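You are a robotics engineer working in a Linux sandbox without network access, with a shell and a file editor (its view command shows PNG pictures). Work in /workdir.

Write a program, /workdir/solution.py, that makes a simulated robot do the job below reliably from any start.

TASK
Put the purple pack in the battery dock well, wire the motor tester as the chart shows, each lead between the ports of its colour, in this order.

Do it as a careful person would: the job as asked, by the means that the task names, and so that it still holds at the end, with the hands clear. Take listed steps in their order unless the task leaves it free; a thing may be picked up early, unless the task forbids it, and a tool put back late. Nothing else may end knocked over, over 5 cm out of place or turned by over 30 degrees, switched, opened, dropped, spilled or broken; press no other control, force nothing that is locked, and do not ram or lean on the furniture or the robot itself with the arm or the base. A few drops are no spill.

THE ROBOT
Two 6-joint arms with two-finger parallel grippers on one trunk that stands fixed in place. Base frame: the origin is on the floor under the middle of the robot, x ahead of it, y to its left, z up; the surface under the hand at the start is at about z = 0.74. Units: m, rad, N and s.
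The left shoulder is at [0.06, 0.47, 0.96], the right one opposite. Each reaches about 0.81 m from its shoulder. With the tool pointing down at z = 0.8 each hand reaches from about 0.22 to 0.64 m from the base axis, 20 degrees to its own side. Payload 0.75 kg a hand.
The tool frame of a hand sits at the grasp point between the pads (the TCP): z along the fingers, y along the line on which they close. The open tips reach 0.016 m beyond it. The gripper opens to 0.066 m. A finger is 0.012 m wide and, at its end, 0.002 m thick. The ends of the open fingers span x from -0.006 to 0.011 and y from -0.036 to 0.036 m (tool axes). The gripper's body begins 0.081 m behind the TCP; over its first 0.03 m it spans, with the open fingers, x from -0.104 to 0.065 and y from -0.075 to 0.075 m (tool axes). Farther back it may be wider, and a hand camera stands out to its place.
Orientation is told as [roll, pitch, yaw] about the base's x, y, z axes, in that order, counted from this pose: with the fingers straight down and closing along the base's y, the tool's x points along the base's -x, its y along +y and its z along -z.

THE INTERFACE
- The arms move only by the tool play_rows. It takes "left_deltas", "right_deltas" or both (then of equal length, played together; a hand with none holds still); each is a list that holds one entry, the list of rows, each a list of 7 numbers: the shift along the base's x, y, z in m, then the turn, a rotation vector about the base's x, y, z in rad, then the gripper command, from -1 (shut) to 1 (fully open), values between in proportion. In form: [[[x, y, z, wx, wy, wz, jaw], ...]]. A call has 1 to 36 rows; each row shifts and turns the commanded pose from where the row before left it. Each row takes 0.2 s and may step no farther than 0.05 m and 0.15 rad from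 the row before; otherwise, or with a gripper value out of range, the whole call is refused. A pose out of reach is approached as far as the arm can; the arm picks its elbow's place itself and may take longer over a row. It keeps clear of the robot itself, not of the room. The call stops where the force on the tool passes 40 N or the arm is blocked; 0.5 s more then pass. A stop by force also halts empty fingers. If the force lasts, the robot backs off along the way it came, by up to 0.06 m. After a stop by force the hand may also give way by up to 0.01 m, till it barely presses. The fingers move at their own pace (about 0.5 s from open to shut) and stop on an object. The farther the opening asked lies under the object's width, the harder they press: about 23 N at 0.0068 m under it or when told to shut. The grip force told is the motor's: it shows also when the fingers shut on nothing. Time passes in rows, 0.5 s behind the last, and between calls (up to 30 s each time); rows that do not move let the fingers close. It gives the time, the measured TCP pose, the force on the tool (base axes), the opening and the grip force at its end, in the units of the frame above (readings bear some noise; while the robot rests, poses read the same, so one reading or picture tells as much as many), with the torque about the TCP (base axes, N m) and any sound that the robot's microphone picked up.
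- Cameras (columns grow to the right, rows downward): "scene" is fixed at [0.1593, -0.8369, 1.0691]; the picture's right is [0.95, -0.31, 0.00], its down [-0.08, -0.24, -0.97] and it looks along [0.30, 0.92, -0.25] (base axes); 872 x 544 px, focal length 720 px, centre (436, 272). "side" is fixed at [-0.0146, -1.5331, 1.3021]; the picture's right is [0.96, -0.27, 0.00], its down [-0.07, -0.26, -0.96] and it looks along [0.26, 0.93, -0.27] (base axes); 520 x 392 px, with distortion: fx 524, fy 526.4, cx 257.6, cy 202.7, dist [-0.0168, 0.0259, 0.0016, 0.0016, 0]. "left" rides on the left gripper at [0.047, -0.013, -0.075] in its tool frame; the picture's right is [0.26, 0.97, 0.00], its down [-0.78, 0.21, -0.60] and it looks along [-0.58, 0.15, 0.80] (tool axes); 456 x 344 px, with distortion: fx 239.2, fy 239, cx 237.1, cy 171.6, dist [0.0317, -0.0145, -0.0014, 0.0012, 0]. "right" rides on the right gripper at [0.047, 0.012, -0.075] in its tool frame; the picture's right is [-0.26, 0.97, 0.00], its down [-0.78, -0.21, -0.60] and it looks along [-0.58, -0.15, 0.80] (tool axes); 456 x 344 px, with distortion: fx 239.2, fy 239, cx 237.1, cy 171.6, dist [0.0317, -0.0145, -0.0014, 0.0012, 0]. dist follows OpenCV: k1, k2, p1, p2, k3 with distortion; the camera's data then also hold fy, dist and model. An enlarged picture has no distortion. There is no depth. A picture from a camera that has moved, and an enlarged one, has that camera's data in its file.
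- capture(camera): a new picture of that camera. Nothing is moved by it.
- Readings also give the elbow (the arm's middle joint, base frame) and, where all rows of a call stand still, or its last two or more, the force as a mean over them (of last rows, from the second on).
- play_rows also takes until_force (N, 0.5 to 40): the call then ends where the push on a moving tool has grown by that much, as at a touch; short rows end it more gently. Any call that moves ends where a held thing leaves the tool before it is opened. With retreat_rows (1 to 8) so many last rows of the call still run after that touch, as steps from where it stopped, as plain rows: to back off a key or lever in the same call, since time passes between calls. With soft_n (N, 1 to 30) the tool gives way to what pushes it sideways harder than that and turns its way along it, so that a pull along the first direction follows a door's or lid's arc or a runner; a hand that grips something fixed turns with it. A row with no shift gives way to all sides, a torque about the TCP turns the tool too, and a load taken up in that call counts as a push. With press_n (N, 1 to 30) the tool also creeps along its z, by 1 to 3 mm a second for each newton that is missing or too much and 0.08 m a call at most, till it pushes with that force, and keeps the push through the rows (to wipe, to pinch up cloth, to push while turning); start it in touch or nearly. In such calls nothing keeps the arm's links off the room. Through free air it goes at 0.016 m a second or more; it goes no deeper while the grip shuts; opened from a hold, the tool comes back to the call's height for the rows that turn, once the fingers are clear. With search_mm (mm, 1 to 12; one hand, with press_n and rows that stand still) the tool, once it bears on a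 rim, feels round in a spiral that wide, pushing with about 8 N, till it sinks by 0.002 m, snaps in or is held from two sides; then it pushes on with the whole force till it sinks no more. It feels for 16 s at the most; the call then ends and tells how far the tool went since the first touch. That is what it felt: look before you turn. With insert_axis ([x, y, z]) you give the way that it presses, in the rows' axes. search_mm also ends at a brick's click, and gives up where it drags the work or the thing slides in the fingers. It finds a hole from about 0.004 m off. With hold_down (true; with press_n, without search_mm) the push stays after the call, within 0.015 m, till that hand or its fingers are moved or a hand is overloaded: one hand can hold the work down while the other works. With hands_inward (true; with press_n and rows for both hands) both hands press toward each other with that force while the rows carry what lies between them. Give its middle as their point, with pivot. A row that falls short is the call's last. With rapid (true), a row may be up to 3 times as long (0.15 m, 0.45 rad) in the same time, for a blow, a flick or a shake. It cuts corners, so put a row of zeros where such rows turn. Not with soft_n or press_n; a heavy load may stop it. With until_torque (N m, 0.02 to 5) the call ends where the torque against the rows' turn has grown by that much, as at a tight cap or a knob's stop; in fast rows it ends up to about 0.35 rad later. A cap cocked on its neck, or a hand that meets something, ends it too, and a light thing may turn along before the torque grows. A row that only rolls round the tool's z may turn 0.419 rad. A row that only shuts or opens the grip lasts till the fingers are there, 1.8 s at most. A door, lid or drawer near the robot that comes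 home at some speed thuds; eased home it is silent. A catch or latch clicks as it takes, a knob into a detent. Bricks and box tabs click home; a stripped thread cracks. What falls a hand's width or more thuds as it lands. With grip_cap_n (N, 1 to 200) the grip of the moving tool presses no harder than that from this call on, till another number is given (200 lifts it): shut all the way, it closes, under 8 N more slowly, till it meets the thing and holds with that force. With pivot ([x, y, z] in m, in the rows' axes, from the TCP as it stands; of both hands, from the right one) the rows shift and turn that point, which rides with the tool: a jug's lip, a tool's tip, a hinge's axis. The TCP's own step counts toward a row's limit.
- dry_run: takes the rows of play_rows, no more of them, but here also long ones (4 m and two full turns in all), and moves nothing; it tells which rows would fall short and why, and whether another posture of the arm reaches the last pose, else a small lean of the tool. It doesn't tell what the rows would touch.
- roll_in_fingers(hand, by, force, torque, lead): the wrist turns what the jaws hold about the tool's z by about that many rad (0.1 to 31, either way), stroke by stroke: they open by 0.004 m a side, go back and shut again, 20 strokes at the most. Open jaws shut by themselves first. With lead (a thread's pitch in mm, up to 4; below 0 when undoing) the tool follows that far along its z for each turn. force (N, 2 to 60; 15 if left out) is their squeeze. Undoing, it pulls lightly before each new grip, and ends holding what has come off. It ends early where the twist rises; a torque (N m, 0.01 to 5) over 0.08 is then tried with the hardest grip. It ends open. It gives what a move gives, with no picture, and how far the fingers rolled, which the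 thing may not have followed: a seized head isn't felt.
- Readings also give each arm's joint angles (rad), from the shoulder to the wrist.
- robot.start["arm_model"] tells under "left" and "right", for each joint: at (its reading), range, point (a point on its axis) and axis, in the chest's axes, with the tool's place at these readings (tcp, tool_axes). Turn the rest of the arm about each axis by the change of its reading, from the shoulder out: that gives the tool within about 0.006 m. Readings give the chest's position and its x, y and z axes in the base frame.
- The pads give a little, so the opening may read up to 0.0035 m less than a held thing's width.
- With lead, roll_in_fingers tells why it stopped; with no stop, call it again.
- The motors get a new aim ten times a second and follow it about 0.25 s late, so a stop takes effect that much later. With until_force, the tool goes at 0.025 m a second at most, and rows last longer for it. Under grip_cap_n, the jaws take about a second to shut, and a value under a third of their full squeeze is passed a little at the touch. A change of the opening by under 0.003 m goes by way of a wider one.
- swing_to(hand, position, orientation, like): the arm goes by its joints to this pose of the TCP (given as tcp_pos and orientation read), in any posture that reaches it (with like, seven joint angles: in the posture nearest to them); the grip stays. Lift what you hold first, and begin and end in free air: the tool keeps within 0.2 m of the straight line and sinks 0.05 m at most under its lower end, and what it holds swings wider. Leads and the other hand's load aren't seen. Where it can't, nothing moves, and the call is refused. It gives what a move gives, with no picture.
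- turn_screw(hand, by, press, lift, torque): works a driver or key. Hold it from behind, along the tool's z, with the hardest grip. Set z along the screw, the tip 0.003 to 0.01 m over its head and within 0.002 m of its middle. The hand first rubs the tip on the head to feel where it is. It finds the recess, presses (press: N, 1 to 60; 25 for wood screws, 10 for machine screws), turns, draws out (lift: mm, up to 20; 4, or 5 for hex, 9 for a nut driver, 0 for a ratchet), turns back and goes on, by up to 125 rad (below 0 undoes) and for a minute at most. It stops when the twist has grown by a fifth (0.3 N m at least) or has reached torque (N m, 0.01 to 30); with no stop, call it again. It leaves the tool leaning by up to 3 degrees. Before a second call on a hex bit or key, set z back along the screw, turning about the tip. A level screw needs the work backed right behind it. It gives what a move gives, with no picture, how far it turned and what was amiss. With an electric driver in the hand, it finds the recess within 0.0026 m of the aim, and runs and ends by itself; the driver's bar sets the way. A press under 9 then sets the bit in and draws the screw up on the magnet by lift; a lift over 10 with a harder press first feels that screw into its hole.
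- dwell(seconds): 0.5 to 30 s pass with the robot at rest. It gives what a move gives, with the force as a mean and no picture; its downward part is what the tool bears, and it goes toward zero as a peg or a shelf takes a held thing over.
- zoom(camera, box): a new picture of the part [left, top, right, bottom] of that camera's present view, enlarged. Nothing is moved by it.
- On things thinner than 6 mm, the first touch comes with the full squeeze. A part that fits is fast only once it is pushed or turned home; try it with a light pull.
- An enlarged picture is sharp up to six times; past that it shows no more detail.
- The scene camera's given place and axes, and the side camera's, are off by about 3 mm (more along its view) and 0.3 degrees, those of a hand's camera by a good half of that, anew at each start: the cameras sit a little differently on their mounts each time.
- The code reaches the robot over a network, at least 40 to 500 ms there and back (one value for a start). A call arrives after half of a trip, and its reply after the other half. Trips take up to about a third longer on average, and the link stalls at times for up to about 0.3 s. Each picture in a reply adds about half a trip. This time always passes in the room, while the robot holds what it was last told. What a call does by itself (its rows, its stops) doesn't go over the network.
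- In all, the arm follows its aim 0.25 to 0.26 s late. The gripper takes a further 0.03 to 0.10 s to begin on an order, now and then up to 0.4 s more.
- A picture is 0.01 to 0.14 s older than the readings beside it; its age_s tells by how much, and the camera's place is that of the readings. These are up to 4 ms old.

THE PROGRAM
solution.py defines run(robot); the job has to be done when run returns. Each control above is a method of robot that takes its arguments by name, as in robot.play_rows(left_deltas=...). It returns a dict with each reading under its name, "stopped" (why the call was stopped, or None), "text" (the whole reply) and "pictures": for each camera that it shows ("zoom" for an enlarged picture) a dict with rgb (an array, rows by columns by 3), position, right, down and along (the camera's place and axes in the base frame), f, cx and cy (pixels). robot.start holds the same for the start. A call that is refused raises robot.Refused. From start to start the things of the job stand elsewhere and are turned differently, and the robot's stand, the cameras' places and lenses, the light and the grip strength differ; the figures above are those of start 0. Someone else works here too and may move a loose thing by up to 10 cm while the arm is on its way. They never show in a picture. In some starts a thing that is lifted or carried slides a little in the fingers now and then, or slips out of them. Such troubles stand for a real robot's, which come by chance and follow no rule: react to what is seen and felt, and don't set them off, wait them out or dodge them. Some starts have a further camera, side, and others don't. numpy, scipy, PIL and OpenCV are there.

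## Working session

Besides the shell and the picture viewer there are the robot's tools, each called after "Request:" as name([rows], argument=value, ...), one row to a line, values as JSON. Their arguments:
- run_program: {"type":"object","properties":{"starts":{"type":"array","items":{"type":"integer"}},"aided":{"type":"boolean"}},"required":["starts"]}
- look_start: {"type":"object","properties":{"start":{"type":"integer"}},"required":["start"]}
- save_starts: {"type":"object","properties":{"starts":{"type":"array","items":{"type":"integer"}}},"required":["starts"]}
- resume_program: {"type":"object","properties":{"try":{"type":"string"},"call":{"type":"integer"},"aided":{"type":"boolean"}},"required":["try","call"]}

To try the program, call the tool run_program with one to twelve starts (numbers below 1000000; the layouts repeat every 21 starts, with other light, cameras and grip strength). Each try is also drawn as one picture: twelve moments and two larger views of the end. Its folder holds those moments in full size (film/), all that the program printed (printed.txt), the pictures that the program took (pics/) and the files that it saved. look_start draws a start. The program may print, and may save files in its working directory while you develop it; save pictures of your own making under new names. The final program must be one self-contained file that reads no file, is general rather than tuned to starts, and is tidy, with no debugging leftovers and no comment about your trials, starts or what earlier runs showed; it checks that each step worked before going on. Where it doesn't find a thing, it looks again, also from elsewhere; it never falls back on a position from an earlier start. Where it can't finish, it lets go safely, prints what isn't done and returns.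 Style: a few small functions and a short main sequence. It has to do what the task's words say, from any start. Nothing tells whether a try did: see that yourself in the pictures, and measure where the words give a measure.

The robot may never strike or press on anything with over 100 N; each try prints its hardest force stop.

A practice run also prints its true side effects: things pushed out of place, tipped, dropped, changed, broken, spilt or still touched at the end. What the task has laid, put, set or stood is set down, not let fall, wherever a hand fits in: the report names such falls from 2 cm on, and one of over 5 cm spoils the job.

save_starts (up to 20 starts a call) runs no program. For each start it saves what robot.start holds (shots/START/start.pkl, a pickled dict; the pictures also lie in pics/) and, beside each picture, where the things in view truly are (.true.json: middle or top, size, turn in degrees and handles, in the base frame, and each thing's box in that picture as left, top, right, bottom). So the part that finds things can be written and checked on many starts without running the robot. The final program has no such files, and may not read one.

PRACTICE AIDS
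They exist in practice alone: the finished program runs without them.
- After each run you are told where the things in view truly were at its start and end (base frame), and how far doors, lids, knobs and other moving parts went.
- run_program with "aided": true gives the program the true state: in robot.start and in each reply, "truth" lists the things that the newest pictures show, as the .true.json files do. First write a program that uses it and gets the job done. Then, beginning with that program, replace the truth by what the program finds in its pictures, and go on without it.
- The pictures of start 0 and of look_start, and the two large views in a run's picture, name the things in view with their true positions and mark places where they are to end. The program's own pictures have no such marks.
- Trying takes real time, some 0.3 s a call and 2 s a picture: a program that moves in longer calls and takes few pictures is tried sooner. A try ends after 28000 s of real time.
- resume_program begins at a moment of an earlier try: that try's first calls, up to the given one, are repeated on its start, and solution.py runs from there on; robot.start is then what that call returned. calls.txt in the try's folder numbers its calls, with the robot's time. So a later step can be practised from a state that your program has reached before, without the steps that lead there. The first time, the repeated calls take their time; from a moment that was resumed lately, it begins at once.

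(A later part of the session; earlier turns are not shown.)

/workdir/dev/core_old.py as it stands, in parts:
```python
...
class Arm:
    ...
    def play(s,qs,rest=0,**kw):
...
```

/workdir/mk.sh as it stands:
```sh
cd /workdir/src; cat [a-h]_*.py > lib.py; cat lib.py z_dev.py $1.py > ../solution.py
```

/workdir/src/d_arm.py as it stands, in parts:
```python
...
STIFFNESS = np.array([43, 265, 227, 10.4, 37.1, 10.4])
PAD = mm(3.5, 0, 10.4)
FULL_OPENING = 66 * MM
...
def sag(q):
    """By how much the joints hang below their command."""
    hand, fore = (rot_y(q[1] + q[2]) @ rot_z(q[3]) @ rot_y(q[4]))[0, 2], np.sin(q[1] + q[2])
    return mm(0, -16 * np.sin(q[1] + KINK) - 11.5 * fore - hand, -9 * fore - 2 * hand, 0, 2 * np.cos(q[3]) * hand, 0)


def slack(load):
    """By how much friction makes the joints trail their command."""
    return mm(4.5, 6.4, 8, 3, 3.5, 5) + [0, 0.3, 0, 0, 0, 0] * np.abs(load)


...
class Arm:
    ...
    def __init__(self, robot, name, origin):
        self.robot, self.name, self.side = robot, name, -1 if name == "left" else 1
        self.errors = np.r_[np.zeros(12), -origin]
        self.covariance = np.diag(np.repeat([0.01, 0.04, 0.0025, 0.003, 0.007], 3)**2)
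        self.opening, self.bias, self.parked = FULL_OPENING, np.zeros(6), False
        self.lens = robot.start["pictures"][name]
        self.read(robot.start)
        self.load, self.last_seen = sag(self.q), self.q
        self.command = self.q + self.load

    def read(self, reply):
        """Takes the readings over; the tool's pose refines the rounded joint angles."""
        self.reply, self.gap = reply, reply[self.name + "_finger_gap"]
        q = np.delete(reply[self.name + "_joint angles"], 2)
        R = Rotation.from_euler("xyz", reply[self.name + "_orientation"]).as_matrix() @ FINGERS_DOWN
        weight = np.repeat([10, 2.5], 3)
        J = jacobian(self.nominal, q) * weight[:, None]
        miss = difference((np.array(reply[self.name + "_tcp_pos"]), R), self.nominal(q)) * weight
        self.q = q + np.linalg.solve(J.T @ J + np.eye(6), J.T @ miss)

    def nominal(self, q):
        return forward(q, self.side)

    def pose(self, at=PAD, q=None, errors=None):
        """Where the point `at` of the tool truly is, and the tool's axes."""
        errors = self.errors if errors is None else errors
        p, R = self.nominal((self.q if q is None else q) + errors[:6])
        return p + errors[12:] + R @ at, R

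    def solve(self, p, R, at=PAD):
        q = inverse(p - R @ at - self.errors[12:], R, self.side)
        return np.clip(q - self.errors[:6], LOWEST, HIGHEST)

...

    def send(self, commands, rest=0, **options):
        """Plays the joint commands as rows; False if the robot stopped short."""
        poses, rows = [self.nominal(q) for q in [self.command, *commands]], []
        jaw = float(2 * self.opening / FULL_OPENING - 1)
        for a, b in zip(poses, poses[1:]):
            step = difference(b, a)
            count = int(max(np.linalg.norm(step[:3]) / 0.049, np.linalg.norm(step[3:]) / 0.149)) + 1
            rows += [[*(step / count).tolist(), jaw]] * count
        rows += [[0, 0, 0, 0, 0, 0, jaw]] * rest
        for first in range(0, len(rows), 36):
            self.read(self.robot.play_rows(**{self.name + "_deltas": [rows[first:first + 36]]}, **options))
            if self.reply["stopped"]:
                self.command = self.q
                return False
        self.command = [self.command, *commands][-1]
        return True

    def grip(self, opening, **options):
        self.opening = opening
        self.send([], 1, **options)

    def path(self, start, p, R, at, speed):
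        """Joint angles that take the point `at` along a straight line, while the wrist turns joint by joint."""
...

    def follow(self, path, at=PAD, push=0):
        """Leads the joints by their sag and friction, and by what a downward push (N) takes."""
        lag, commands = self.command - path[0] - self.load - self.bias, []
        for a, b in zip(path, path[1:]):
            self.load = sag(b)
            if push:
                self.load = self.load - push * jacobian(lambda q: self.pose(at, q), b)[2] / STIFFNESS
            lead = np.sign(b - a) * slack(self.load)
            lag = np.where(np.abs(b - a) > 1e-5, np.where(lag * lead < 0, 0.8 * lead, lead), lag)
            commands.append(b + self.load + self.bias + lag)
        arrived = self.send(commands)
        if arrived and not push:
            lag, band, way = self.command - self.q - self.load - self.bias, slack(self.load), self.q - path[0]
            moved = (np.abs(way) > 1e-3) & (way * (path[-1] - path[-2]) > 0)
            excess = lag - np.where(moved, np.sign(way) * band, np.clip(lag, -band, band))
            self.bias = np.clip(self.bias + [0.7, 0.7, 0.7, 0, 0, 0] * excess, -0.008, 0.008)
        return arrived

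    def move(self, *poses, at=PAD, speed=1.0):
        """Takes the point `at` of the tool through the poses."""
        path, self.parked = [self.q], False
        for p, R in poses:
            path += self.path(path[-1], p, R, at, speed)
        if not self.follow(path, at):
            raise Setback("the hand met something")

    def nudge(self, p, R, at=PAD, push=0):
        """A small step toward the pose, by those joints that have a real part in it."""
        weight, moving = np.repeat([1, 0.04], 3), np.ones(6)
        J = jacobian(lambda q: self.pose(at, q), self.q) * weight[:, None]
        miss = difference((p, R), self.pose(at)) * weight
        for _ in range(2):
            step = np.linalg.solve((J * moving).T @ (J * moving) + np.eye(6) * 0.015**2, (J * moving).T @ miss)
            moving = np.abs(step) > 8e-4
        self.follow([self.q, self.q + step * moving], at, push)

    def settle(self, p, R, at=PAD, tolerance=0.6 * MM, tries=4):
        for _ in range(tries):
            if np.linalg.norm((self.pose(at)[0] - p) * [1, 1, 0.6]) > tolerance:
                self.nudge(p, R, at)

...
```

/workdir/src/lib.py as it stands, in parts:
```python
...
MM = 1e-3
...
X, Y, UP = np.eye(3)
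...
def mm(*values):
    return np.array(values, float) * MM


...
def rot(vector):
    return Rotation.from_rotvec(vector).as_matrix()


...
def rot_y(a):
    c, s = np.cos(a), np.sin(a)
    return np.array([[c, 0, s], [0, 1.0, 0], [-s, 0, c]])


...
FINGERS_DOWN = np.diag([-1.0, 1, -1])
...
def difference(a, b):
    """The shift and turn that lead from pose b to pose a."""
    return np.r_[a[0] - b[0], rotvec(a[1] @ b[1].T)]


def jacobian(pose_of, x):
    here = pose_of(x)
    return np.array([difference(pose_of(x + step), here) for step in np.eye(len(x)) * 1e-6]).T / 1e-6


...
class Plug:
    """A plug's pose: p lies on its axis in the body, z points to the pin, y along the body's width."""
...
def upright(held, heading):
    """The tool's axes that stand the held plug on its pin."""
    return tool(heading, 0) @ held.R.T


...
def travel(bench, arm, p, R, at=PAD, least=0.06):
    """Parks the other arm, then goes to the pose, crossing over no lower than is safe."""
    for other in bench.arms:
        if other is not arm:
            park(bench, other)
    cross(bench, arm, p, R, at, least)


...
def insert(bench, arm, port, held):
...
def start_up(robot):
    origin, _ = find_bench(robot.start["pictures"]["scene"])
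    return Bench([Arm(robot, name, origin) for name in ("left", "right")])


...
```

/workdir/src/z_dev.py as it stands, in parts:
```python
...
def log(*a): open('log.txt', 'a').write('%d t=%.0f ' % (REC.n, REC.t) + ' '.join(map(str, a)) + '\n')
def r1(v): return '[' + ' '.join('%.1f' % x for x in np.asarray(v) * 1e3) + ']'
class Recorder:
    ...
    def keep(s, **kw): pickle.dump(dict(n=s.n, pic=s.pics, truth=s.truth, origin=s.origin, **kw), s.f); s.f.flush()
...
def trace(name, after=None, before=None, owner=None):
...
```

```bash
cd /workdir; cat src/h_leads.py src/z_dev.py src/x2.py src/see.py src/tools.py; cat last.sh; ls runs
```

```text
# ---------------------------------------------------------------- picking up a plug

MIDDLE = mm(-120, 170, 0)
SLANTS = 37, 55


def clutter(views, places):
    """How little of the bare mat the views show at these places, from 0 to 1."""
    seen = np.array([view.shows(places) for view in views])
    bare = np.array([sample(greenness(view.rgb), view.pixel(places)) for view in views])
    return 1 - ((bare * seen).sum(0) / (seen.sum(0) + 0.01)).mean()


def choose_plug(bench, views, plugs, wanted):
    """The plug and arm that promise the best grasp; the wanted arm is preferred."""
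    beside = mm(*itertools.product((-17, -13, -9, 9, 13, 17), (-6, 0, 6)))
    choices = []
    for plug in plugs[:4]:
        places = plug.p + beside @ [unit(np.cross(plug.axis, UP)), plug.axis]
        misses = sum(np.linalg.norm(plug.p - place) < 0.02 for place in bench.misses)
        cost = 4 * clutter(views, places) + 2 * misses + 10 * ramp(plug.score, 0.45, 0.15)
        choices += [(cost + plan_grasp(bench, arm, plug).cost + 3.5 * (arm is not wanted), arm, plug) for arm in bench.arms]
    cost, arm, plug = min(choices, key=lambda choice: choice[0], default=(np.inf, None, None))
    if cost == np.inf:
        raise Setback("no plug within reach" if plugs else "no plug in sight")
    return arm, plug


def follow_plug(bench, views, plug, reach):
    """The plug found anew in close views."""
    found = bench.loose_plugs(views, plug.colour, plug.p, reach)
    plug = max(found, key=lambda other: other.score - 3 * np.linalg.norm(other.p - plug.p), default=None)
    if plug is None or plug.score < 0.3:
        raise Setback("the plug is not where it was")
    return plug


def heading_of(R):
    return np.degrees(np.arctan2(-R[0, 1], R[1, 1]))


def grasp_plug(bench, arm, plug):
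    """Closes in with a look at each stage and shuts the fingers; gives the plug's likely pose in them."""
    bench.misses.append(plug.p)
    heading = heading_of(needed(plan_grasp(bench, arm, plug), "to grasp from").R)
    views = [look_at(bench, arm, plug.p, 0.1, heading - 65 * np.sign(heading - 25 * arm.side), 0)]
    plug = follow_plug(bench, views, plug, 0.12)
    arm.opening = opening_for(plug)
    for distance, loyalty in ((0.055, 0), (0.02, 1)):
        grasp = needed(plan_grasp(bench, arm, plug, loyalty), "to grasp from")
        travel(bench, arm, grasp.p - grasp.R[:, 2] * distance, grasp.R, least=grasp.p[2] + 0.7 * distance)
        views.append(arm.look(close=distance < 0.03))
        plug = follow_plug(bench, views, plug, 0.025)
        plug = fit_plug(views, plug, np.r_[mm(1, 1, 1.5), 0.06, 0.06, 0.4 if plug.keyed else 0.01])
    grasp = needed(plan_grasp(bench, arm, plug, 4), "to grasp from")
    arm.move((grasp.p - grasp.R[:, 2] * 8 * MM, grasp.R), speed=0.5)
    arm.settle(grasp.p - grasp.R[:, 2] * 5 * MM, grasp.R, tolerance=1.5 * MM)
    arm.nudge(grasp.p, grasp.R)
    arm.settle(grasp.p, grasp.R, tolerance=1.2 * MM, tries=2)
    held = plug.within(*arm.pose(np.zeros(3)))
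    arm.grip(0, grip_cap_n=200)
    return Plug(plug.colour, held.p * [1, 0, 1], rot_y(np.radians(held.slant)))


def measure_held(arm, held, play=0.15):
    """The plug's pose in the fingers, from a close view; `play` is how far it may have turned in them."""
    if not -3 * MM < arm.gap - 2 * held.size[1] < 0.2 * MM:
        raise Setback("the plug is not squarely between the fingers")
    view = arm.look(close=True)
    view = view.within(*view.tool)
    view.free = np.ones_like(view.free)
    expected = Plug(held.colour, held.p * [1, 0, 1], rot_y(np.radians(held.slant)))
    held = fit_plug([view], expected, np.r_[mm(2, 1, 3), 0.02, play, 0.04])
    if held.score < 0.28:
        raise Setback("the plug cannot be made out in the fingers")
    if not -6 * MM < (PAD - held.p) @ held.axis < 5 * MM:
        raise Setback("the plug is held too near its end")
    held.eye = view.p
    return held


def pivot(bench, arm, held, anchor):
    """Lowers the loosely held plug's tail onto a box's edge, which tips it toward the fingers' line."""
    pose = needed(plan_pivot(bench, arm, anchor), "to pivot in")
    edge = pose.p + pose.R @ (EDGE_AFTER + mm(0, 0, 5) - PAD), pose.R
    travel(bench, arm, *edge, at=EDGE_BEFORE, least=0.05)
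    arm.look()
    arm.settle(*edge, EDGE_BEFORE - mm(0, 0, 4), tolerance=1.2 * MM)
    arm.grip(0, grip_cap_n=8)
    for share in np.linspace(0.3, 1, 7):
        arm.nudge(*edge, EDGE_BEFORE + (EDGE_AFTER - EDGE_BEFORE) * share, push=0.001)
    arm.grip(0, grip_cap_n=200)
    arm.move(*[(edge[0] + pose.R @ mm(x, 0, -z), pose.R) for x, z in ((8, 1), (20, 40))], at=EDGE_AFTER, speed=0.5)
    turn = rot_y(np.radians(50 - held.slant))
    return measure_held(arm, Plug(held.colour, PAD + turn @ (held.p - PAD), turn @ held.R), 0.25)


def lay_down(bench, arm, held, spots, azimuth):
    pose = needed(plan_release(bench, arm, held, spots, azimuth), "to lay the plug down in")
    travel(bench, arm, pose.p + UP * 0.012, pose.R, least=0.07)
    arm.move((pose.p, pose.R), speed=0.3)
    arm.grip(opening_for(held))
    arm.back_off(0.05)
    return pose.p * [1, 1, 0]


def hand_over(bench, arm, held):
    """Lays the plug on a bare spot that both arms reach."""
    patch = mm(*itertools.product(range(-24, 25, 8), range(-30, 31, 10), [0]))
    places = [np.array([x, arm.side * y, TABLE]) + arm.errors[12:] for x in (0.3, 0.33, 0.36, 0.39) for y in (0.02, 0.07)]
    spots = [(6 * clutter(bench.overview, place + patch) - 8 * arm.side * place[1], place * [1, 1, 0]) for place in places]
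    return lay_down(bench, arm, held, sorted(spots, key=lambda spot: spot[0])[:3], arm.side * np.pi / 2)


# ---------------------------------------------------------------- plugging in

def find_hole(arm, port, held, heading):
    """Dips the pin into the port. A miss shows where the tip truly is: on the box's top."""
    for shift in mm((0, 0), (0, 0), (1.2, 0), (-1.2, 0), (0, 1.2), (0, -1.2), (2.2, 0), (-2.2, 0)):
        p, R = port.p + rot_z(np.radians(heading)) @ np.r_[shift, 0], upright(held, heading)
        arm.nudge(p + UP * 4 * MM, R, held.tip)
        arm.settle(p + UP * 2.5 * MM, R, held.tip, tolerance=0.5 * MM)
        for depth, push in ((3, 1), (5, 2)):
            arm.nudge(p - UP * depth * MM, R, held.tip, push)
        if arm.pose(held.tip)[0][2] < p[2] - 2.5 * MM:
            return held
        held = measure_held(arm, held, 0.06)
        tip, R = arm.pose(held.tip)
        ray = held.tip - held.eye
        held.p = held.p + ray * np.clip((p[2] - tip[2]) / (R[2] @ ray), -0.03, 0.03)
        arm.nudge(np.r_[tip[:2], p[2] + 4 * MM], R, held.tip)
    raise Setback("the pin does not find the port")


def press_home(arm, port, held, heading):
    """Pushes harder step by step till the plug snaps in."""
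    R, force = upright(held, heading), 3
    for _ in range(24):
        before = arm.pose(held.tip)[0][2]
        arm.nudge(np.r_[port.p[:2], before - 2 * MM], R, held.tip, force)
        sunk = before - arm.pose(held.tip)[0][2]
        if arm.reply.get("heard") or force > 21:
            break
        force = force + 2.5 if sunk < MM else max(force - 2, 1) if sunk > 3 * MM else force
    arm.nudge(np.r_[port.p[:2], arm.pose(held.tip)[0][2] - MM], R, held.tip, force)
    arm.nudge(*arm.pose(), push=0.001)


def is_seated(view, port):
    plug = fit_plug([view], port.seat, np.r_[mm(0.4, 0.4, 3), 0.02, 0.02, 0.03])
    return plug.score > 0.25 and abs(plug.p[2] - port.seat.p[2]) < 1.6 * MM


def insert(bench, arm, port, held):
    heading = heading_of(needed(plan_insertion(bench, arm, port, held), "to plug in from").R)
    travel(bench, arm, port.p + UP * 0.02, upright(held, heading), at=held.tip, least=0.055)
    arm.look()
    held = measure_held(arm, held)
    arm.move((port.p + UP * 7 * MM, upright(held, heading)), at=held.tip, speed=0.4)
    held = find_hole(arm, port, measure_held(arm, held, 0.05), heading)
    press_home(arm, port, held, heading)
    arm.grip(2 * held.size[1] + 7 * MM)
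    arm.back_off(0.045)
    port.filled = is_seated(arm.look(close=True), port)
    if not port.filled:
        raise Setback("the plug is not right home")


# ---------------------------------------------------------------- wiring

def search(bench, arm, colour, around, attempt):
    """Views and loose plugs: near the given place, or else anywhere on the bench."""
    if around is not None:
        spin = attempt and bench.rng.uniform(-30, 30)
        views = [look_at(bench, arm, around, 0.17, heading + spin, 0) for heading in (70 * arm.side, 0)]
        return views, bench.loose_plugs(views, colour, around, 0.2)
    for other in bench.arms:
        if attempt or sum(view.hand == other.name for view in bench.overview) < 4:
            survey(bench, other, vary=attempt > 0)
    return bench.overview, bench.loose_plugs(bench.overview, colour, MIDDLE, 0.5)


def plug_in(bench, arm, port, anchor, rest, attempt):
    """Brings a loose plug of the port's colour into it; the lead's other end is at `anchor` if it is in."""
    around = None if anchor is None else (2 * rest + anchor * [1, 1, 0]) / 3
    for _ in range(3):
        taker, plug = choose_plug(bench, *search(bench, arm, port.colour, around, attempt), arm)
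        bench.held = taker, grasp_plug(bench, taker, plug)
        taker.move((taker.pose()[0] + UP * 0.035, taker.pose()[1]), speed=0.6)
        held = measure_held(*bench.held)
        if taker is arm:
            break
        around = hand_over(bench, taker, held)
    for _ in range(2):
        if held.slant > SLANTS[1]:
            held = pivot(bench, arm, held, anchor)
        bench.held = arm, held
    if not SLANTS[0] < held.slant < SLANTS[1] + 2:
        raise Setback("the plug sits askew in the fingers")
    if anchor is None:
        travel(bench, arm, rest + UP * 0.21, tool(-30 * arm.side, 20), least=0.21)
    insert(bench, arm, port, held)


def let_go(bench, rest):
    """After a setback: lays a held plug down, and opens the fingers."""
    for arm in bench.arms:
        if arm.opening == 0:
            try:
                if arm.gap > 3 * MM:
                    arm.move((arm.pose()[0] + UP * 0.025, arm.pose()[1]), speed=0.4)
                    lay_down(bench, arm, bench.held[1], [(0, rest)], np.pi + 0.6 * arm.side)
            except Setback as setback:
                print("letting go:", setback)
            arm.grip(0.03, grip_cap_n=200)


def wire(bench, colour):
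    ports = bench.leads[colour]
    arm = min(bench.arms, key=lambda arm: sum(plan_insertion(bench, arm, port).cost for port in ports))
    ports.sort(key=lambda port: arm.side * port.p[1])
    rest = np.array([-0.16, ports[0].p[1] - 0.085 * arm.side, 0])
    setbacks = 0
    while setbacks < 8 and not all(port.filled for port in ports):
        port = next(port for port in ports if not port.filled)
        anchor = next((port.p + UP * 0.033 for port in ports if port.filled), None)
        try:
            plug_in(bench, arm, port, anchor, rest, setbacks)
        except Setback as setback:
            print(f"{colour} lead, {port.name} port:", setback)
            let_go(bench, rest)
            setbacks += 1
    return all(port.filled for port in ports)


def start_up(robot):
    origin, _ = find_bench(robot.start["pictures"]["scene"])
    return Bench([Arm(robot, name, origin) for name in ("left", "right")])


def run(robot):
    bench = start_up(robot)
    if dock_pack(bench):
        for colour in bench.leads:
            wire(bench, colour)
    for arm in bench.arms:
        park(bench, arm)


# ======== development only
import pickle, time, os, glob, traceback
np.set_printoptions(precision=4, suppress=True, linewidth=190, legacy='1.25')
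def log(*a): open('log.txt', 'a').write('%d t=%.0f ' % (REC.n, REC.t) + ' '.join(map(str, a)) + '\n')
def r1(v): return '[' + ' '.join('%.1f' % x for x in np.asarray(v) * 1e3) + ']'
class Recorder:
    def __init__(s, robot):
        global REC; REC = s
        s.robot, s.start, s.Refused, s.n, s.pics, s.t = robot, robot.start, robot.Refused, 0, 0, robot.start.get('t', 0)
        s.truth = robot.start.get('truth'); s.f = open('rec.pkl', 'wb'); s.origin = None; s.bench = None
        for t in s.truth or []:
            if 'dock' in t['name']: s.origin = np.r_[t['top'][:2], .74]
    def keep(s, **kw): pickle.dump(dict(n=s.n, pic=s.pics, truth=s.truth, origin=s.origin, **kw), s.f); s.f.flush()
    def __getattr__(s, name):
        def call(**kw):
            r = getattr(s.robot, name)(**kw); s.n += 1; s.t = r.get('t', s.t); s.truth = r.get('truth', s.truth); s.pics += len(r.get('pictures', {}))
            ex = {k: v for k, v in r.items() if k in ('heard', 'stopped') and v}
            if ex: log('   !', ex)
            s.keep(kind='call', name=name, kw=kw, r={k: v for k, v in r.items() if k not in ('pictures', 'text', 'truth')})
            return r
        return call
def slim(v): return {k: x for k, x in v.__dict__.items() if k not in ('rgb', 'log', 'free', 'smooth')} | dict(mask=cv2.imencode('.png', np.uint8(v.free * 255))[1])
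def fat(d):
    v = View.__new__(View); v.__dict__.update(d); v.rgb = cv2.imdecode(d['png'], 1); v.smooth = cv2.GaussianBlur(v.rgb.astype(np.float32), (0, 0), 0.8)
    v.log = np.log(v.smooth + 25); v.free = cv2.imdecode(d['mask'], 0).astype(np.float32) / 255; return v
def hl(R):
    e = Rotation.from_matrix(R @ FINGERS_DOWN).as_euler('xyz', degrees=True); return '%d/%d/%d' % (round(e[2]), round(-e[1]), round(e[0]))
def trace(name, after=None, before=None, owner=None):
    f = getattr(owner, name) if owner else globals()[name]
    def g(*a, **kw):
        if before: before(*a, **kw)
        r = f(*a, **kw)
        if after:
            try: after(r, *a, **kw)
            except Exception: log(traceback.format_exc())
        return r
    setattr(owner, name, g) if owner else globals().__setitem__(name, g)
S = {}
def true_near(colour, p):
    out = []
    for t in REC.truth or []:
        if t['name'] == colour + ' plug' and REC.origin is not None:
            y, k = np.radians([t['yaw'], t['tilt']]); d = np.array([-np.sin(y) * np.sin(k), np.cos(y) * np.sin(k), -np.cos(k)])
            out.append((np.array(t['centre']) - REC.origin + d * (.019 - t['size'][2] / 2), d))
    return min(out, key=lambda t: np.linalg.norm(t[0] - p), default=None)
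def ps(p):
    s = '%s az%.0f dip%.0f s%.2f' % (r1(p.p), np.degrees(np.arctan2(p.axis[1], p.axis[0])), -np.degrees(np.arcsin(p.axis[2])), p.score)
    if p.keyed: s += ' roll%.0f' % np.degrees(np.arcsin(p.R[2, 1]))
    t = true_near(p.colour, p.p)
    return s + (' err %s %.0fd' % (r1(p.p - t[0]), np.degrees(np.arccos(min(t[1] @ p.axis, 1)))) if t and np.linalg.norm(t[0] - p.p) < .04 else '')
def after_look(v, s, *a, **kw):
    v.pic = REC.pics; v.gap = s.gap; REC.keep(kind='view', view=slim(v))
    log('    look', s.name, 'pic', v.pic, v.located and '%.0f' % S['score'], 'corr', r1(s.pose()[0] - S['before']), 'at', r1(s.pose()[0]), hl(s.pose()[1]), 'gap %.1f' % (s.gap * 1e3))
trace('look', after_look, lambda s, *a, **kw: S.update(before=s.pose()[0]), Arm)
trace('locate', lambda r, *a, **kw: S.update(score=r[0]))
def after_fit(r, views, *a):
    REC.keep(kind='fit', plug=(r.colour, r.p, r.R, r.score), pics=[v.pic for v in views], local=abs(views[0].p[2] + .075) < .012); S['fit'] = r
trace('fit_plug', after_fit)
def after_held(h, arm, *a):
    p, R = arm.pose(np.zeros(3)); t = true_near(h.colour, p); s = ''
    if t: s = 'tip err %s true slant %.0f' % (r1(p + R @ h.tip - t[0] - t[1] * h.size[2]), np.degrees(np.arctan2(t[1] @ R[:, 0], t[1] @ R[:, 2])))
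    log('  held', r1(h.p), 'slant %.0f yaw %.1f s%.2f' % (h.slant, np.degrees(h.axis[1]), h.score), s)
trace('measure_held', after_held)
trace('loose_plugs', lambda r, *a: (log('  found', ' | '.join(ps(p) for p in r[:3])), REC.keep(kind='found', plugs=[(p.colour, p.p, p.R, p.score) for p in r[:3]], pics=[v.pic for v in a[1]])), owner=Bench)
trace('choose_plug', lambda r, *a: log(' chosen', r[0].name, r1(r[1].p)))
trace('plan_grasp', lambda r, b, arm, plug, *a: a and log('  grasp plan %.1f' % r.cost, r.cost < 99 and (r1(r.p) + ' ' + hl(r.R)), ps(plug)))
trace('grasp_plug', lambda r, b, arm, *a: log('  gripped', r1(r.p), 'slant %.0f gap %.1f' % (r.slant, arm.gap * 1e3), r1(arm.pose()[0])))
for name in ('plan_pivot', 'plan_release'): trace(name, lambda r, *a, name=name: log(' ', name, '%.1f' % r.cost, r.cost < 99 and (r1(r.p) + ' ' + hl(r.R))))
trace('plan_pack', lambda r, *a: log(' plan_pack %.1f' % r[0], r[1] and hl(r[1][1]), r1(r[3][0])))
def after_pack(r, *a):
    s = ''
    for t in REC.truth or []:
        if 'pack' in t['name'] and r[1]: s = 'err %s yaw %s tilt %s' % (r1(r[1][0] + r[1][1] @ mm(0, 0, 12.5) - t['centre'] + REC.origin), t['yaw'] + 90, t['tilt'])
    log('  pack %.0f' % r[0], r1(r[1][0]), np.degrees(rotvec(r[1][1])).round(1), s)
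trace('fit_pack', after_pack)
trace('is_seated', lambda r, v, port: log('  seated', r, r1(S['fit'].p - port.seat.p), ps(S['fit'])))
def after_nudge(r, s, p, R, at=PAD, push=0):
    if push: log('      push %.1f' % push, 'to', r1(p), 'is', r1(s.pose(at)[0]), 'F', s.reply[s.name + '_contact_force'], 'gap %.1f' % (s.gap * 1e3))
trace('nudge', after_nudge, owner=Arm)
def snapshot(bench, *a):
    d = dict(bench.__dict__); d.pop('held', None); d['overview'] = [slim(v) | dict(png=cv2.imencode('.png', v.rgb)[1]) for v in bench.overview]
    d['arms'] = [{k: v for k, v in a.__dict__.items() if k != 'robot'} | dict(reply={k: v for k, v in a.reply.items() if k != 'pictures'}) for a in bench.arms]
    d['leads'] = {c: [p.__dict__ for p in ports] for c, ports in bench.leads.items()}; d['origin'] = REC.origin
    pickle.dump(d, open('snap_%d.pkl' % REC.n, 'wb'))
def restore(robot, run, n):
    d = pickle.load(open(glob.glob('/workdir/runs/%s/snap_%d.pkl' % (run.replace('_', '_start'), n))[0], 'rb')); b = Bench([]); REC.n = n; REC.origin = d.pop('origin')
    b.__dict__.update(d); b.overview = [fat(v) for v in d['overview']]; b.leads = {c: [Port(**p) for p in ports] for c, ports in d['leads'].items()}; b.arms = []
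    for s in d['arms']: a = Arm.__new__(Arm); a.__dict__.update(s); a.robot = robot; b.arms.append(a)
    return b
trace('plug_in', before=lambda b, arm, port, *a: (snapshot(b), log('== PLUG', port.colour, port.name, arm.name, 'cpu %.0f' % time.process_time())))
trace('move_pack', before=lambda b, *a: (snapshot(b), log('== PACK')))
def setback_init(s, *a): Exception.__init__(s, *a); log('** SETBACK', *a)
Setback.__init__ = setback_init
def scene(centre, size):
    v = View(REC.scene_pic); u = v.pixel(centre + REC.origin); h = size * v.f / np.linalg.norm(centre + REC.origin - v.p)
    REC.zoom(camera='scene', box=[float(x) for x in np.clip(np.r_[u - [1.5 * h, h], u + [1.5 * h, h]], 0, [872, 544] * 2)]); log('    scene pic', REC.pics)
_run = run
def run(robot):
    _run(Recorder(robot))
def run(robot):
    robot = Recorder(robot); bench = start_up(robot)
    if dock_pack(bench): wire(bench, 'white')
"""see.py run pics [cols] [scale]: pictures with the last fit (yellow), finds (magenta) and bench model (cyan)"""
from tools import *
d=sys.argv[1]; pics=[]
for t in sys.argv[2].split(','):
    a=t.split('-'); pics+=range(int(a[0]),int(a[-1])+1)
cols=int(sys.argv[3]) if len(sys.argv)>3 else 4; k=float(sys.argv[4]) if len(sys.argv)>4 else 1
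R=records(d); files=picfiles(d); V={r['pic']:r['view'] for r in R if r['kind']=='view'}; ims=[]
for n in pics:
    if n not in V:
        im=cv2.imread(files[n-1]); im=cv2.resize(im,(int(456*k),int(456*k*im.shape[0]/im.shape[1]))); cv2.putText(im,str(n),(3,14),0,.5,(0,255,255),1); ims.append(im); continue
    v=mkview(V[n],files); im=cv2.resize(show(v,gamma=.85),None,fx=k,fy=k,interpolation=cv2.INTER_CUBIC if k>1 else cv2.INTER_AREA)
    m=BENCH[(BENCH[:,2]>.03)]; m=m[v.shows(m[:,:3])]
    for u in v.pixel(m[:,:3]): cv2.circle(im,tuple(int(round(x)) for x in (u+.5)*k-.5),0,(255,255,0),-1)
    for r in R:
        if r['kind']=='found' and r['pics'][-1]==n or r['kind']=='found' and len(r['pics'])==2 and n in r['pics']:
            for p in r['plugs'][:1]: draw(im,v,Plug(*p),(255,0,255),k)
        if r['kind']=='fit' and r['pics'][-1]==n: draw(im,v.within(*v.tool) if r['local'] else v,Plug(*r['plug']),k=k)
    ims.append(im)
mont(ims,'/workdir/v/a.png',cols)
import sys, glob, os, pickle, json
sys.path[:0] = ['/workdir', '/workdir/src']
os.system('cd /workdir/src; cat [a-h]_*.py > lib.py')
from lib import *
import lib
from mont import mont
np.set_printoptions(precision=4, suppress=True, linewidth=190, legacy='1.25')
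def r1(v): return (np.asarray(v) * 1e3).round(1)
def rundir(d): return d if os.path.isdir(d) else glob.glob('/workdir/runs/%s' % d.replace('_', '_start'))[0]
def records(d):
    f = open(rundir(d) + '/rec.pkl', 'rb'); out = []
    while True:
        try: out.append(pickle.load(f))
        except Exception: return out
def picfiles(d): return [f for f in sorted(glob.glob(rundir(d) + '/pics/*.png'), key=lambda f: int(os.path.basename(f).split('_')[0])) if '/000_' not in f]
def mkview(s, files):
    v = View.__new__(View); v.__dict__.update(s); v.rgb = cv2.imread(files[s['pic'] - 1])[:, :, ::-1].copy()
    v.smooth = cv2.GaussianBlur(v.rgb.astype(np.float32), (0, 0), 0.8); v.log = np.log(v.smooth + 25); v.free = cv2.imdecode(s['mask'], 0).astype(np.float32) / 255; return v
def views(d):
    files = picfiles(d); out = {}
    for r in records(d):
        if r['kind'] == 'view': v = mkview(r['view'], files); v.truth = r['truth']; v.n = r['n']; out[v.pic] = v
    return out
def origin_of(truth):
    o = np.array([t for t in truth if 'dock' in t['name']][0]['top']); o[2] = .74; return o
def true_plugs(truth, c):
    o = origin_of(truth); out = []
    for t in truth:
        if t['name'] == c + ' plug':
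            y, k = np.radians([t['yaw'], t['tilt']]); d = np.array([-np.sin(y) * np.sin(k), np.cos(y) * np.sin(k), -np.cos(k)])
            out.append((np.array(t['centre']) - o + d * (.019 - t['size'][2] / 2), d))
    return out
def show(v, label='', gamma=1, mask=False):
    im = (255 * (v.rgb[:, :, ::-1] / 255.)**gamma).astype(np.uint8).copy()
    if mask: cv2.drawContours(im, cv2.findContours(np.uint8(v.free < .5), cv2.RETR_LIST, cv2.CHAIN_APPROX_NONE)[0], -1, (255, 0, 255), 1)
    cv2.putText(im, '%s %s' % (getattr(v, 'pic', ''), label), (3, 14), 0, .5, (0, 255, 255), 1); return im
def draw(im, v, plug, col=(0, 255, 255), k=1):
    for u in v.pixel(outline(v, plug)[0]): cv2.circle(im, tuple(int(round(x)) for x in (u + .5) * k - .5), 0 if k < 2 else 1, col, -1)
ls -d /workdir/runs/* | tail -1
002_start0
003_start12
003_start8
004_start20
005_start0
006_start0
007_start0
008_start0
009_start0
010_start0
011_start0
012_start21
012_start23
012_start26
012_start28
012_start29
012_start33
012_start35
012_start38
013_start1
```

View /workdir/start0/pics/000_scene.png

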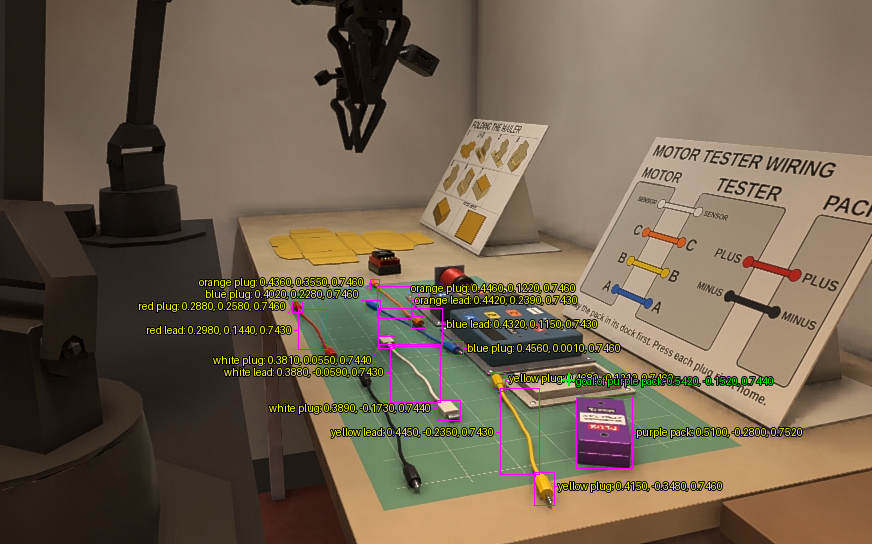

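```bash
cd /workdir; grep -n "==\|SETBACK" runs/013_start1/log.txt | head -30; cat src/t_fric2.py; sed -n 1,12p runs/013_start1/calls.txt
```

```text
12:13 t=21 == PACK
30:36 t=44 == PLUG white motor left cpu 5
104:161 t=192 ** SETBACK the pin does not find the port
106:167 t=203 == PLUG white motor left cpu 24
130:202 t=272 ** SETBACK the plug is not squarely between the fingers
132:208 t=280 == PLUG white motor left cpu 36
156:243 t=360 ** SETBACK the plug is not squarely between the fingers
158:249 t=370 == PLUG white motor left cpu 50
232:376 t=516 ** SETBACK the pin does not find the port
234:382 t=527 == PLUG white motor left cpu 71
291:478 t=642 == PLUG white tester left cpu 86
298:484 t=654 ** SETBACK the plug is not where it was
299:484 t=654 == PLUG white tester left cpu 88
303:488 t=662 ** SETBACK no plug within reach
304:488 t=662 == PLUG white tester left cpu 90
311:494 t=675 ** SETBACK the plug is not where it was
312:494 t=675 == PLUG white tester left cpu 92
319:500 t=685 ** SETBACK the plug is not where it was
from t_fric import *
from scipy.optimize import least_squares
d,hand=sys.argv[1:3]; side=-1 if hand=='left' else 1; o=replay(d,hand); L=open(rundir(d)+'/log.txt').readlines()
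pushes={int(l.split()[0]) for l in L if ' push ' in l}; o=[x for x in o if x['n'] not in pushes and x['n']-1 not in pushes]
P=[forward(x['cmd'],side) for x in o]; Q=np.array([x['q'] for x in o]); dq=np.array([x['q']-x['q0'] for x in o])
last=np.array([x['cmds'][-1]-x['cmds'][-2] for x in o]); ok=(np.abs(dq)>1.5e-3)&(dq*last>0); S=np.array([sag(q) for q in Q]); B=np.array([slack(s) for s in S])
def res(z,full=False):
    C=np.array([inverse(p+z[:3],R@rot(z[3:6]),side) for p,R in P]); r=(C-Q-S*z[12:18]-np.sign(dq)*B*z[6:12])*1e3
    return r if full else np.r_[r[ok],(z[12:]-1)*.5]
z0=np.r_[np.zeros(6),np.ones(12)]
def rep(z): r=res(z,True); print(np.array([1.48*np.median(np.abs(r[ok[:,j],j])) for j in range(6)]).round(2))
rep(z0); z=least_squares(res,z0,loss='soft_l1',x_scale=np.r_[[1e-3]*6,[.1]*12]).x; print(r1(z[:6]),z[6:].round(2)); rep(z)
r=res(z,True); one=np.array([x['rows']==1 for x in o])
for name,m in (('nudges',one),('moves',~one)): print(name,[('%.1f+-%.1f'%(np.median((r*np.sign(dq))[ok[:,j]&m,j]),1.48*np.median(np.abs(r[ok[:,j]&m,j])))) for j in range(6)])
r=res(np.r_[z[:6],np.ones(12)],True)
for x,a,k,w in zip(o,r,ok,dq):
    if 36<x['n']<100 or 370<x['n']<400: print(x['n'],x['rows'],' '.join('%6.1f%s'%(v,'+' if u>0 else '-') if m else '       ' for v,m,u in zip(a,k,w)),x['q'].round(1))
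1 2.5 s play_rows
2 4.4 s play_rows
3 4.5 s zoom
4 8.0 s play_rows
5 8.1 s zoom
6 12.4 s play_rows
7 12.4 s zoom
8 14.6 s play_rows
9 14.7 s zoom
10 18.3 s play_rows
11 18.3 s zoom
12 21.4 s play_rows
```

```bash
cd /workdir/src; mkdir -p ../dev/old13; cp *.py ../dev/old13/; python3 - <<'E'
s=open('d_arm.py').read()
a=s.index("        self.opening, self.bias, self.parked"); b=s.index("    def read(self, reply)")
s=s[:a]+'''        self.opening, self.parked, self.trail = FULL_OPENING, False, np.zeros((2, 6))
        self.lens = robot.start["pictures"][name]
        self.read(robot.start)
        self.last_seen = self.q
        self.take_command()

    def take_command(self):
        """Sets the commanded pose outright, as the rows only ever tell changes of it."""
        self.load = sag(self.q)
        self.command, self.ways = self.q + self.load, np.zeros(6)
        p, R = self.aim = self.nominal(self.command)
        angles = Rotation.from_matrix(R @ FINGERS_DOWN).as_euler("xyz")
        self.read(self.robot.swing_to(hand=self.name, position=p.tolist(), orientation=angles.tolist(),
                                      like=np.insert(self.command, 2, 0).tolist()))

'''+s[b:]
a=s.index("    def send(self"); b=s.index("    def grip(self")
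s=s[:a]+'''    def send(self, commands, rest=0, **options):
        """Plays the joint commands as rows; False if the robot stopped short."""
        rows, jaw = [], float(2 * self.opening / FULL_OPENING - 1)
        for self.command in commands:
            step = difference(self.nominal(self.command), self.aim)
            count = int(max(np.linalg.norm(step[:3]) / 0.049, np.linalg.norm(step[3:]) / 0.149)) + 1
            step = np.round(step / count, 4)
            rows += [[*step.tolist(), jaw]] * count
            self.aim = self.aim[0] + count * step[:3], rot(count * step[3:]) @ self.aim[1]
        rows += [[0, 0, 0, 0, 0, 0, jaw]] * rest
        for first in range(0, len(rows), 36):
            self.read(self.robot.play_rows(**{self.name + "_deltas": [rows[first:first + 36]]}, **options))
            if self.reply["stopped"]:
                self.command, self.aim = self.q, self.nominal(self.q)
                return False
        return True

'''+s[b:]
a=s.index("    def follow(self"); b=s.index("    def move(self")
s=s[:a]+'''    def follow(self, path, at=PAD, push=None, rest=0):
        """Leads the joints by their sag and friction, and by what a downward push (N) takes.

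        In free air, with no push given, it learns how far each joint trails either way.
        """
        lag, commands = self.command - path[0] - self.load, []
        for a, b in zip(path, path[1:]):
            self.load, way = sag(b), np.sign(np.round(b - a, 5))
            if push:
                self.load = self.load - push * jacobian(lambda q: self.pose(at, q), b)[2] / STIFFNESS
            edges = self.trail + np.outer([-1, 1], slack(self.load))
            middle, band = edges.mean(0), (edges[1] - edges[0]) / 2
            lag = middle + np.where(way != 0, way * band, np.clip(lag - middle, -0.7 * band, 0.7 * band))
            self.ways = np.where(way != 0, way, self.ways)
            commands.append(b + self.load + lag)
        arrived = self.send(commands, rest)
        if arrived and push is None:
            short, far = (path[-1] - self.q) * [1, 1, 1, 0.5, 0.5, 0.5], np.abs(path[-1] - path[0]).max() > 0.1
            gain = np.where(way == [[-1], [1]], 0.9, 0.9 * far * (way != 0))
            self.trail = np.clip(self.trail + gain * short, -0.4 * slack(self.load) - 0.004, 0.4 * slack(self.load) + 0.004)
        return arrived

'''+s[b:]
a=s.index("    def nudge(self"); b=s.index("    def settle(self")
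s=s[:a]+'''    def nudge(self, p, R, at=PAD, push=None):
        """A small step toward the pose. The big joints turn back only where that is worth their uncertain play."""
        weight, plans = np.array([1, 1, 0.6, 0.03, 0.03, 0.03]), []
        J = jacobian(lambda q: self.pose(at, q), self.q) * weight[:, None]
        miss = difference((p, R), self.pose(at)) * weight
        for moving in itertools.product((0, 1), (0, 1), (0, 1), [1], [1], [1]):
            step = np.linalg.solve((J * moving).T @ (J * moving) + np.eye(6) * 0.005**2, (J * moving).T @ miss)
            step *= np.abs(step) > 4e-4
            doubt = slack(self.load) * np.where(step * self.ways > 0, 0.04, 0.2) * (step != 0)
            plans.append((np.sum((J @ step - miss)**2) + np.sum((J * doubt)**2), step))
        self.follow([self.q, self.q + min(plans, key=lambda plan: plan[0])[1]], at, push, rest=push is None)

'''+s[b:]
open('d_arm.py','w').write(s)
s=open('z_dev.py').read()
a=s.index("def after_nudge"); b=s.index("def snapshot")
s=s[:a]+'''def after_follow(r, s, path, at=PAD, push=None, rest=0):
    REC.keep(kind='follow', hand=s.name, path=path, q=s.q, command=s.command, load=s.load, trail=s.trail, push=push, err=s.pose(at)[0] - s.pose(at, path[-1])[0])
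trace('follow', after_follow, owner=Arm)
def after_nudge(r, s, p, R, at=PAD, push=None):
    log('      nudge' if push is None else '      push %.1f' % push, 'to', r1(p), 'off', r1(s.pose(at)[0] - p), *(() if push is None else ('F', s.reply[s.name + '_contact_force'], 'gap %.1f' % (s.gap * 1e3))))
trace('nudge', after_nudge, owner=Arm)
'''+s[b:]
open('z_dev.py','w').write(s)
E
cat > x3.py <<'E'
def run(robot):
    robot = Recorder(robot); bench = start_up(robot); rng = np.random.default_rng(1)
    held = Plug('blue', PAD, rot_y(np.radians(48)))
    for arm, ports in zip(bench.arms, ([(48, 282, 0), (-48, 212, -30)], [(18, 92, 20), (-35, 0, 0)])):
        arm.opening = 0.012
        for x, y, h in ports:
            port = mm(x, y, 54); R = upright(held, h); log('== port', x, y)
            travel(bench, arm, port + UP * .02, R, at=held.tip, least=.09)
            for k in range(4):
                p = port + np.r_[rng.normal(size=2) * MM * 1.2, 0]
                arm.move((p + UP * 7 * MM, R), at=held.tip, speed=.4); log('   move off', r1(arm.pose(held.tip)[0] - p - UP * 7 * MM))
                for z in (5, 3.2, 1.8): arm.nudge(p + UP * z * MM, R, held.tip)
                arm.nudge(p - UP * 2.5 * MM, R, held.tip, 0)
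E
sh ../mk.sh x3
```

```text
(no output)
```

Request:
run_program(starts=[1], aided=true)

```text
start 1: the program ran to its end; ended at 98 s after 88 calls; force stops 0; side effects: none; picture: runs/014_start1/film.png
truly, at the start (base frame, m): purple pack middle [0.521, -0.236, 0.752], turned -72.0 degrees; battery dock well top [0.542, -0.102, 0.744], turned -90.0 degrees; blue lead middle [0.454, 0.181, 0.743]; blue plug middle [0.442, 0.296, 0.746], turned 6.0 degrees; blue plug middle [0.457, 0.064, 0.746], turned -175.0 degrees; yellow lead middle [0.44, -0.174, 0.743]; yellow plug middle [0.428, -0.058, 0.746], turned 4.0 degrees; yellow plug middle [0.446, -0.29, 0.746], turned -176.0 degrees; orange lead middle [0.395, 0.206, 0.743]; orange plug middle [0.384, 0.322, 0.746], turned 3.0 degrees; orange plug middle [0.401, 0.089, 0.746], turned -176.0 degrees; white lead middle [0.341, -0.053, 0.743]; white plug middle [0.293, 0.05, 0.744], turned 23.0 degrees; white plug middle [0.383, -0.159, 0.744], turned -157.0 degrees; red lead middle [0.395, 0.309, 0.745]; red plug middle [0.387, 0.42, 0.746], turned 11.0 degrees
truly, at the end (base frame, m): purple pack middle [0.521, -0.236, 0.752], turned -72.0 degrees; battery dock well top [0.542, -0.102, 0.744], turned -90.0 degrees; blue lead middle [0.454, 0.181, 0.743]; blue plug middle [0.442, 0.296, 0.746], turned 6.0 degrees; blue plug middle [0.457, 0.064, 0.746], turned -175.0 degrees; yellow lead middle [0.44, -0.174, 0.743]; yellow plug middle [0.428, -0.058, 0.746], turned 4.0 degrees; yellow plug middle [0.446, -0.29, 0.746], turned -176.0 degrees; orange lead middle [0.395, 0.206, 0.743]; orange plug middle [0.384, 0.322, 0.746], turned 3.0 degrees; orange plug middle [0.401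, 0.089, 0.746], turned -176.0 degrees; white lead middle [0.341, -0.053, 0.743]; white plug middle [0.293, 0.05, 0.744], turned 23.0 degrees; white plug middle [0.383, -0.159, 0.744], turned -157.0 degrees; red lead middle [0.395, 0.309, 0.745]; red plug middle [0.387, 0.42, 0.746], turned 11.0 degrees
```

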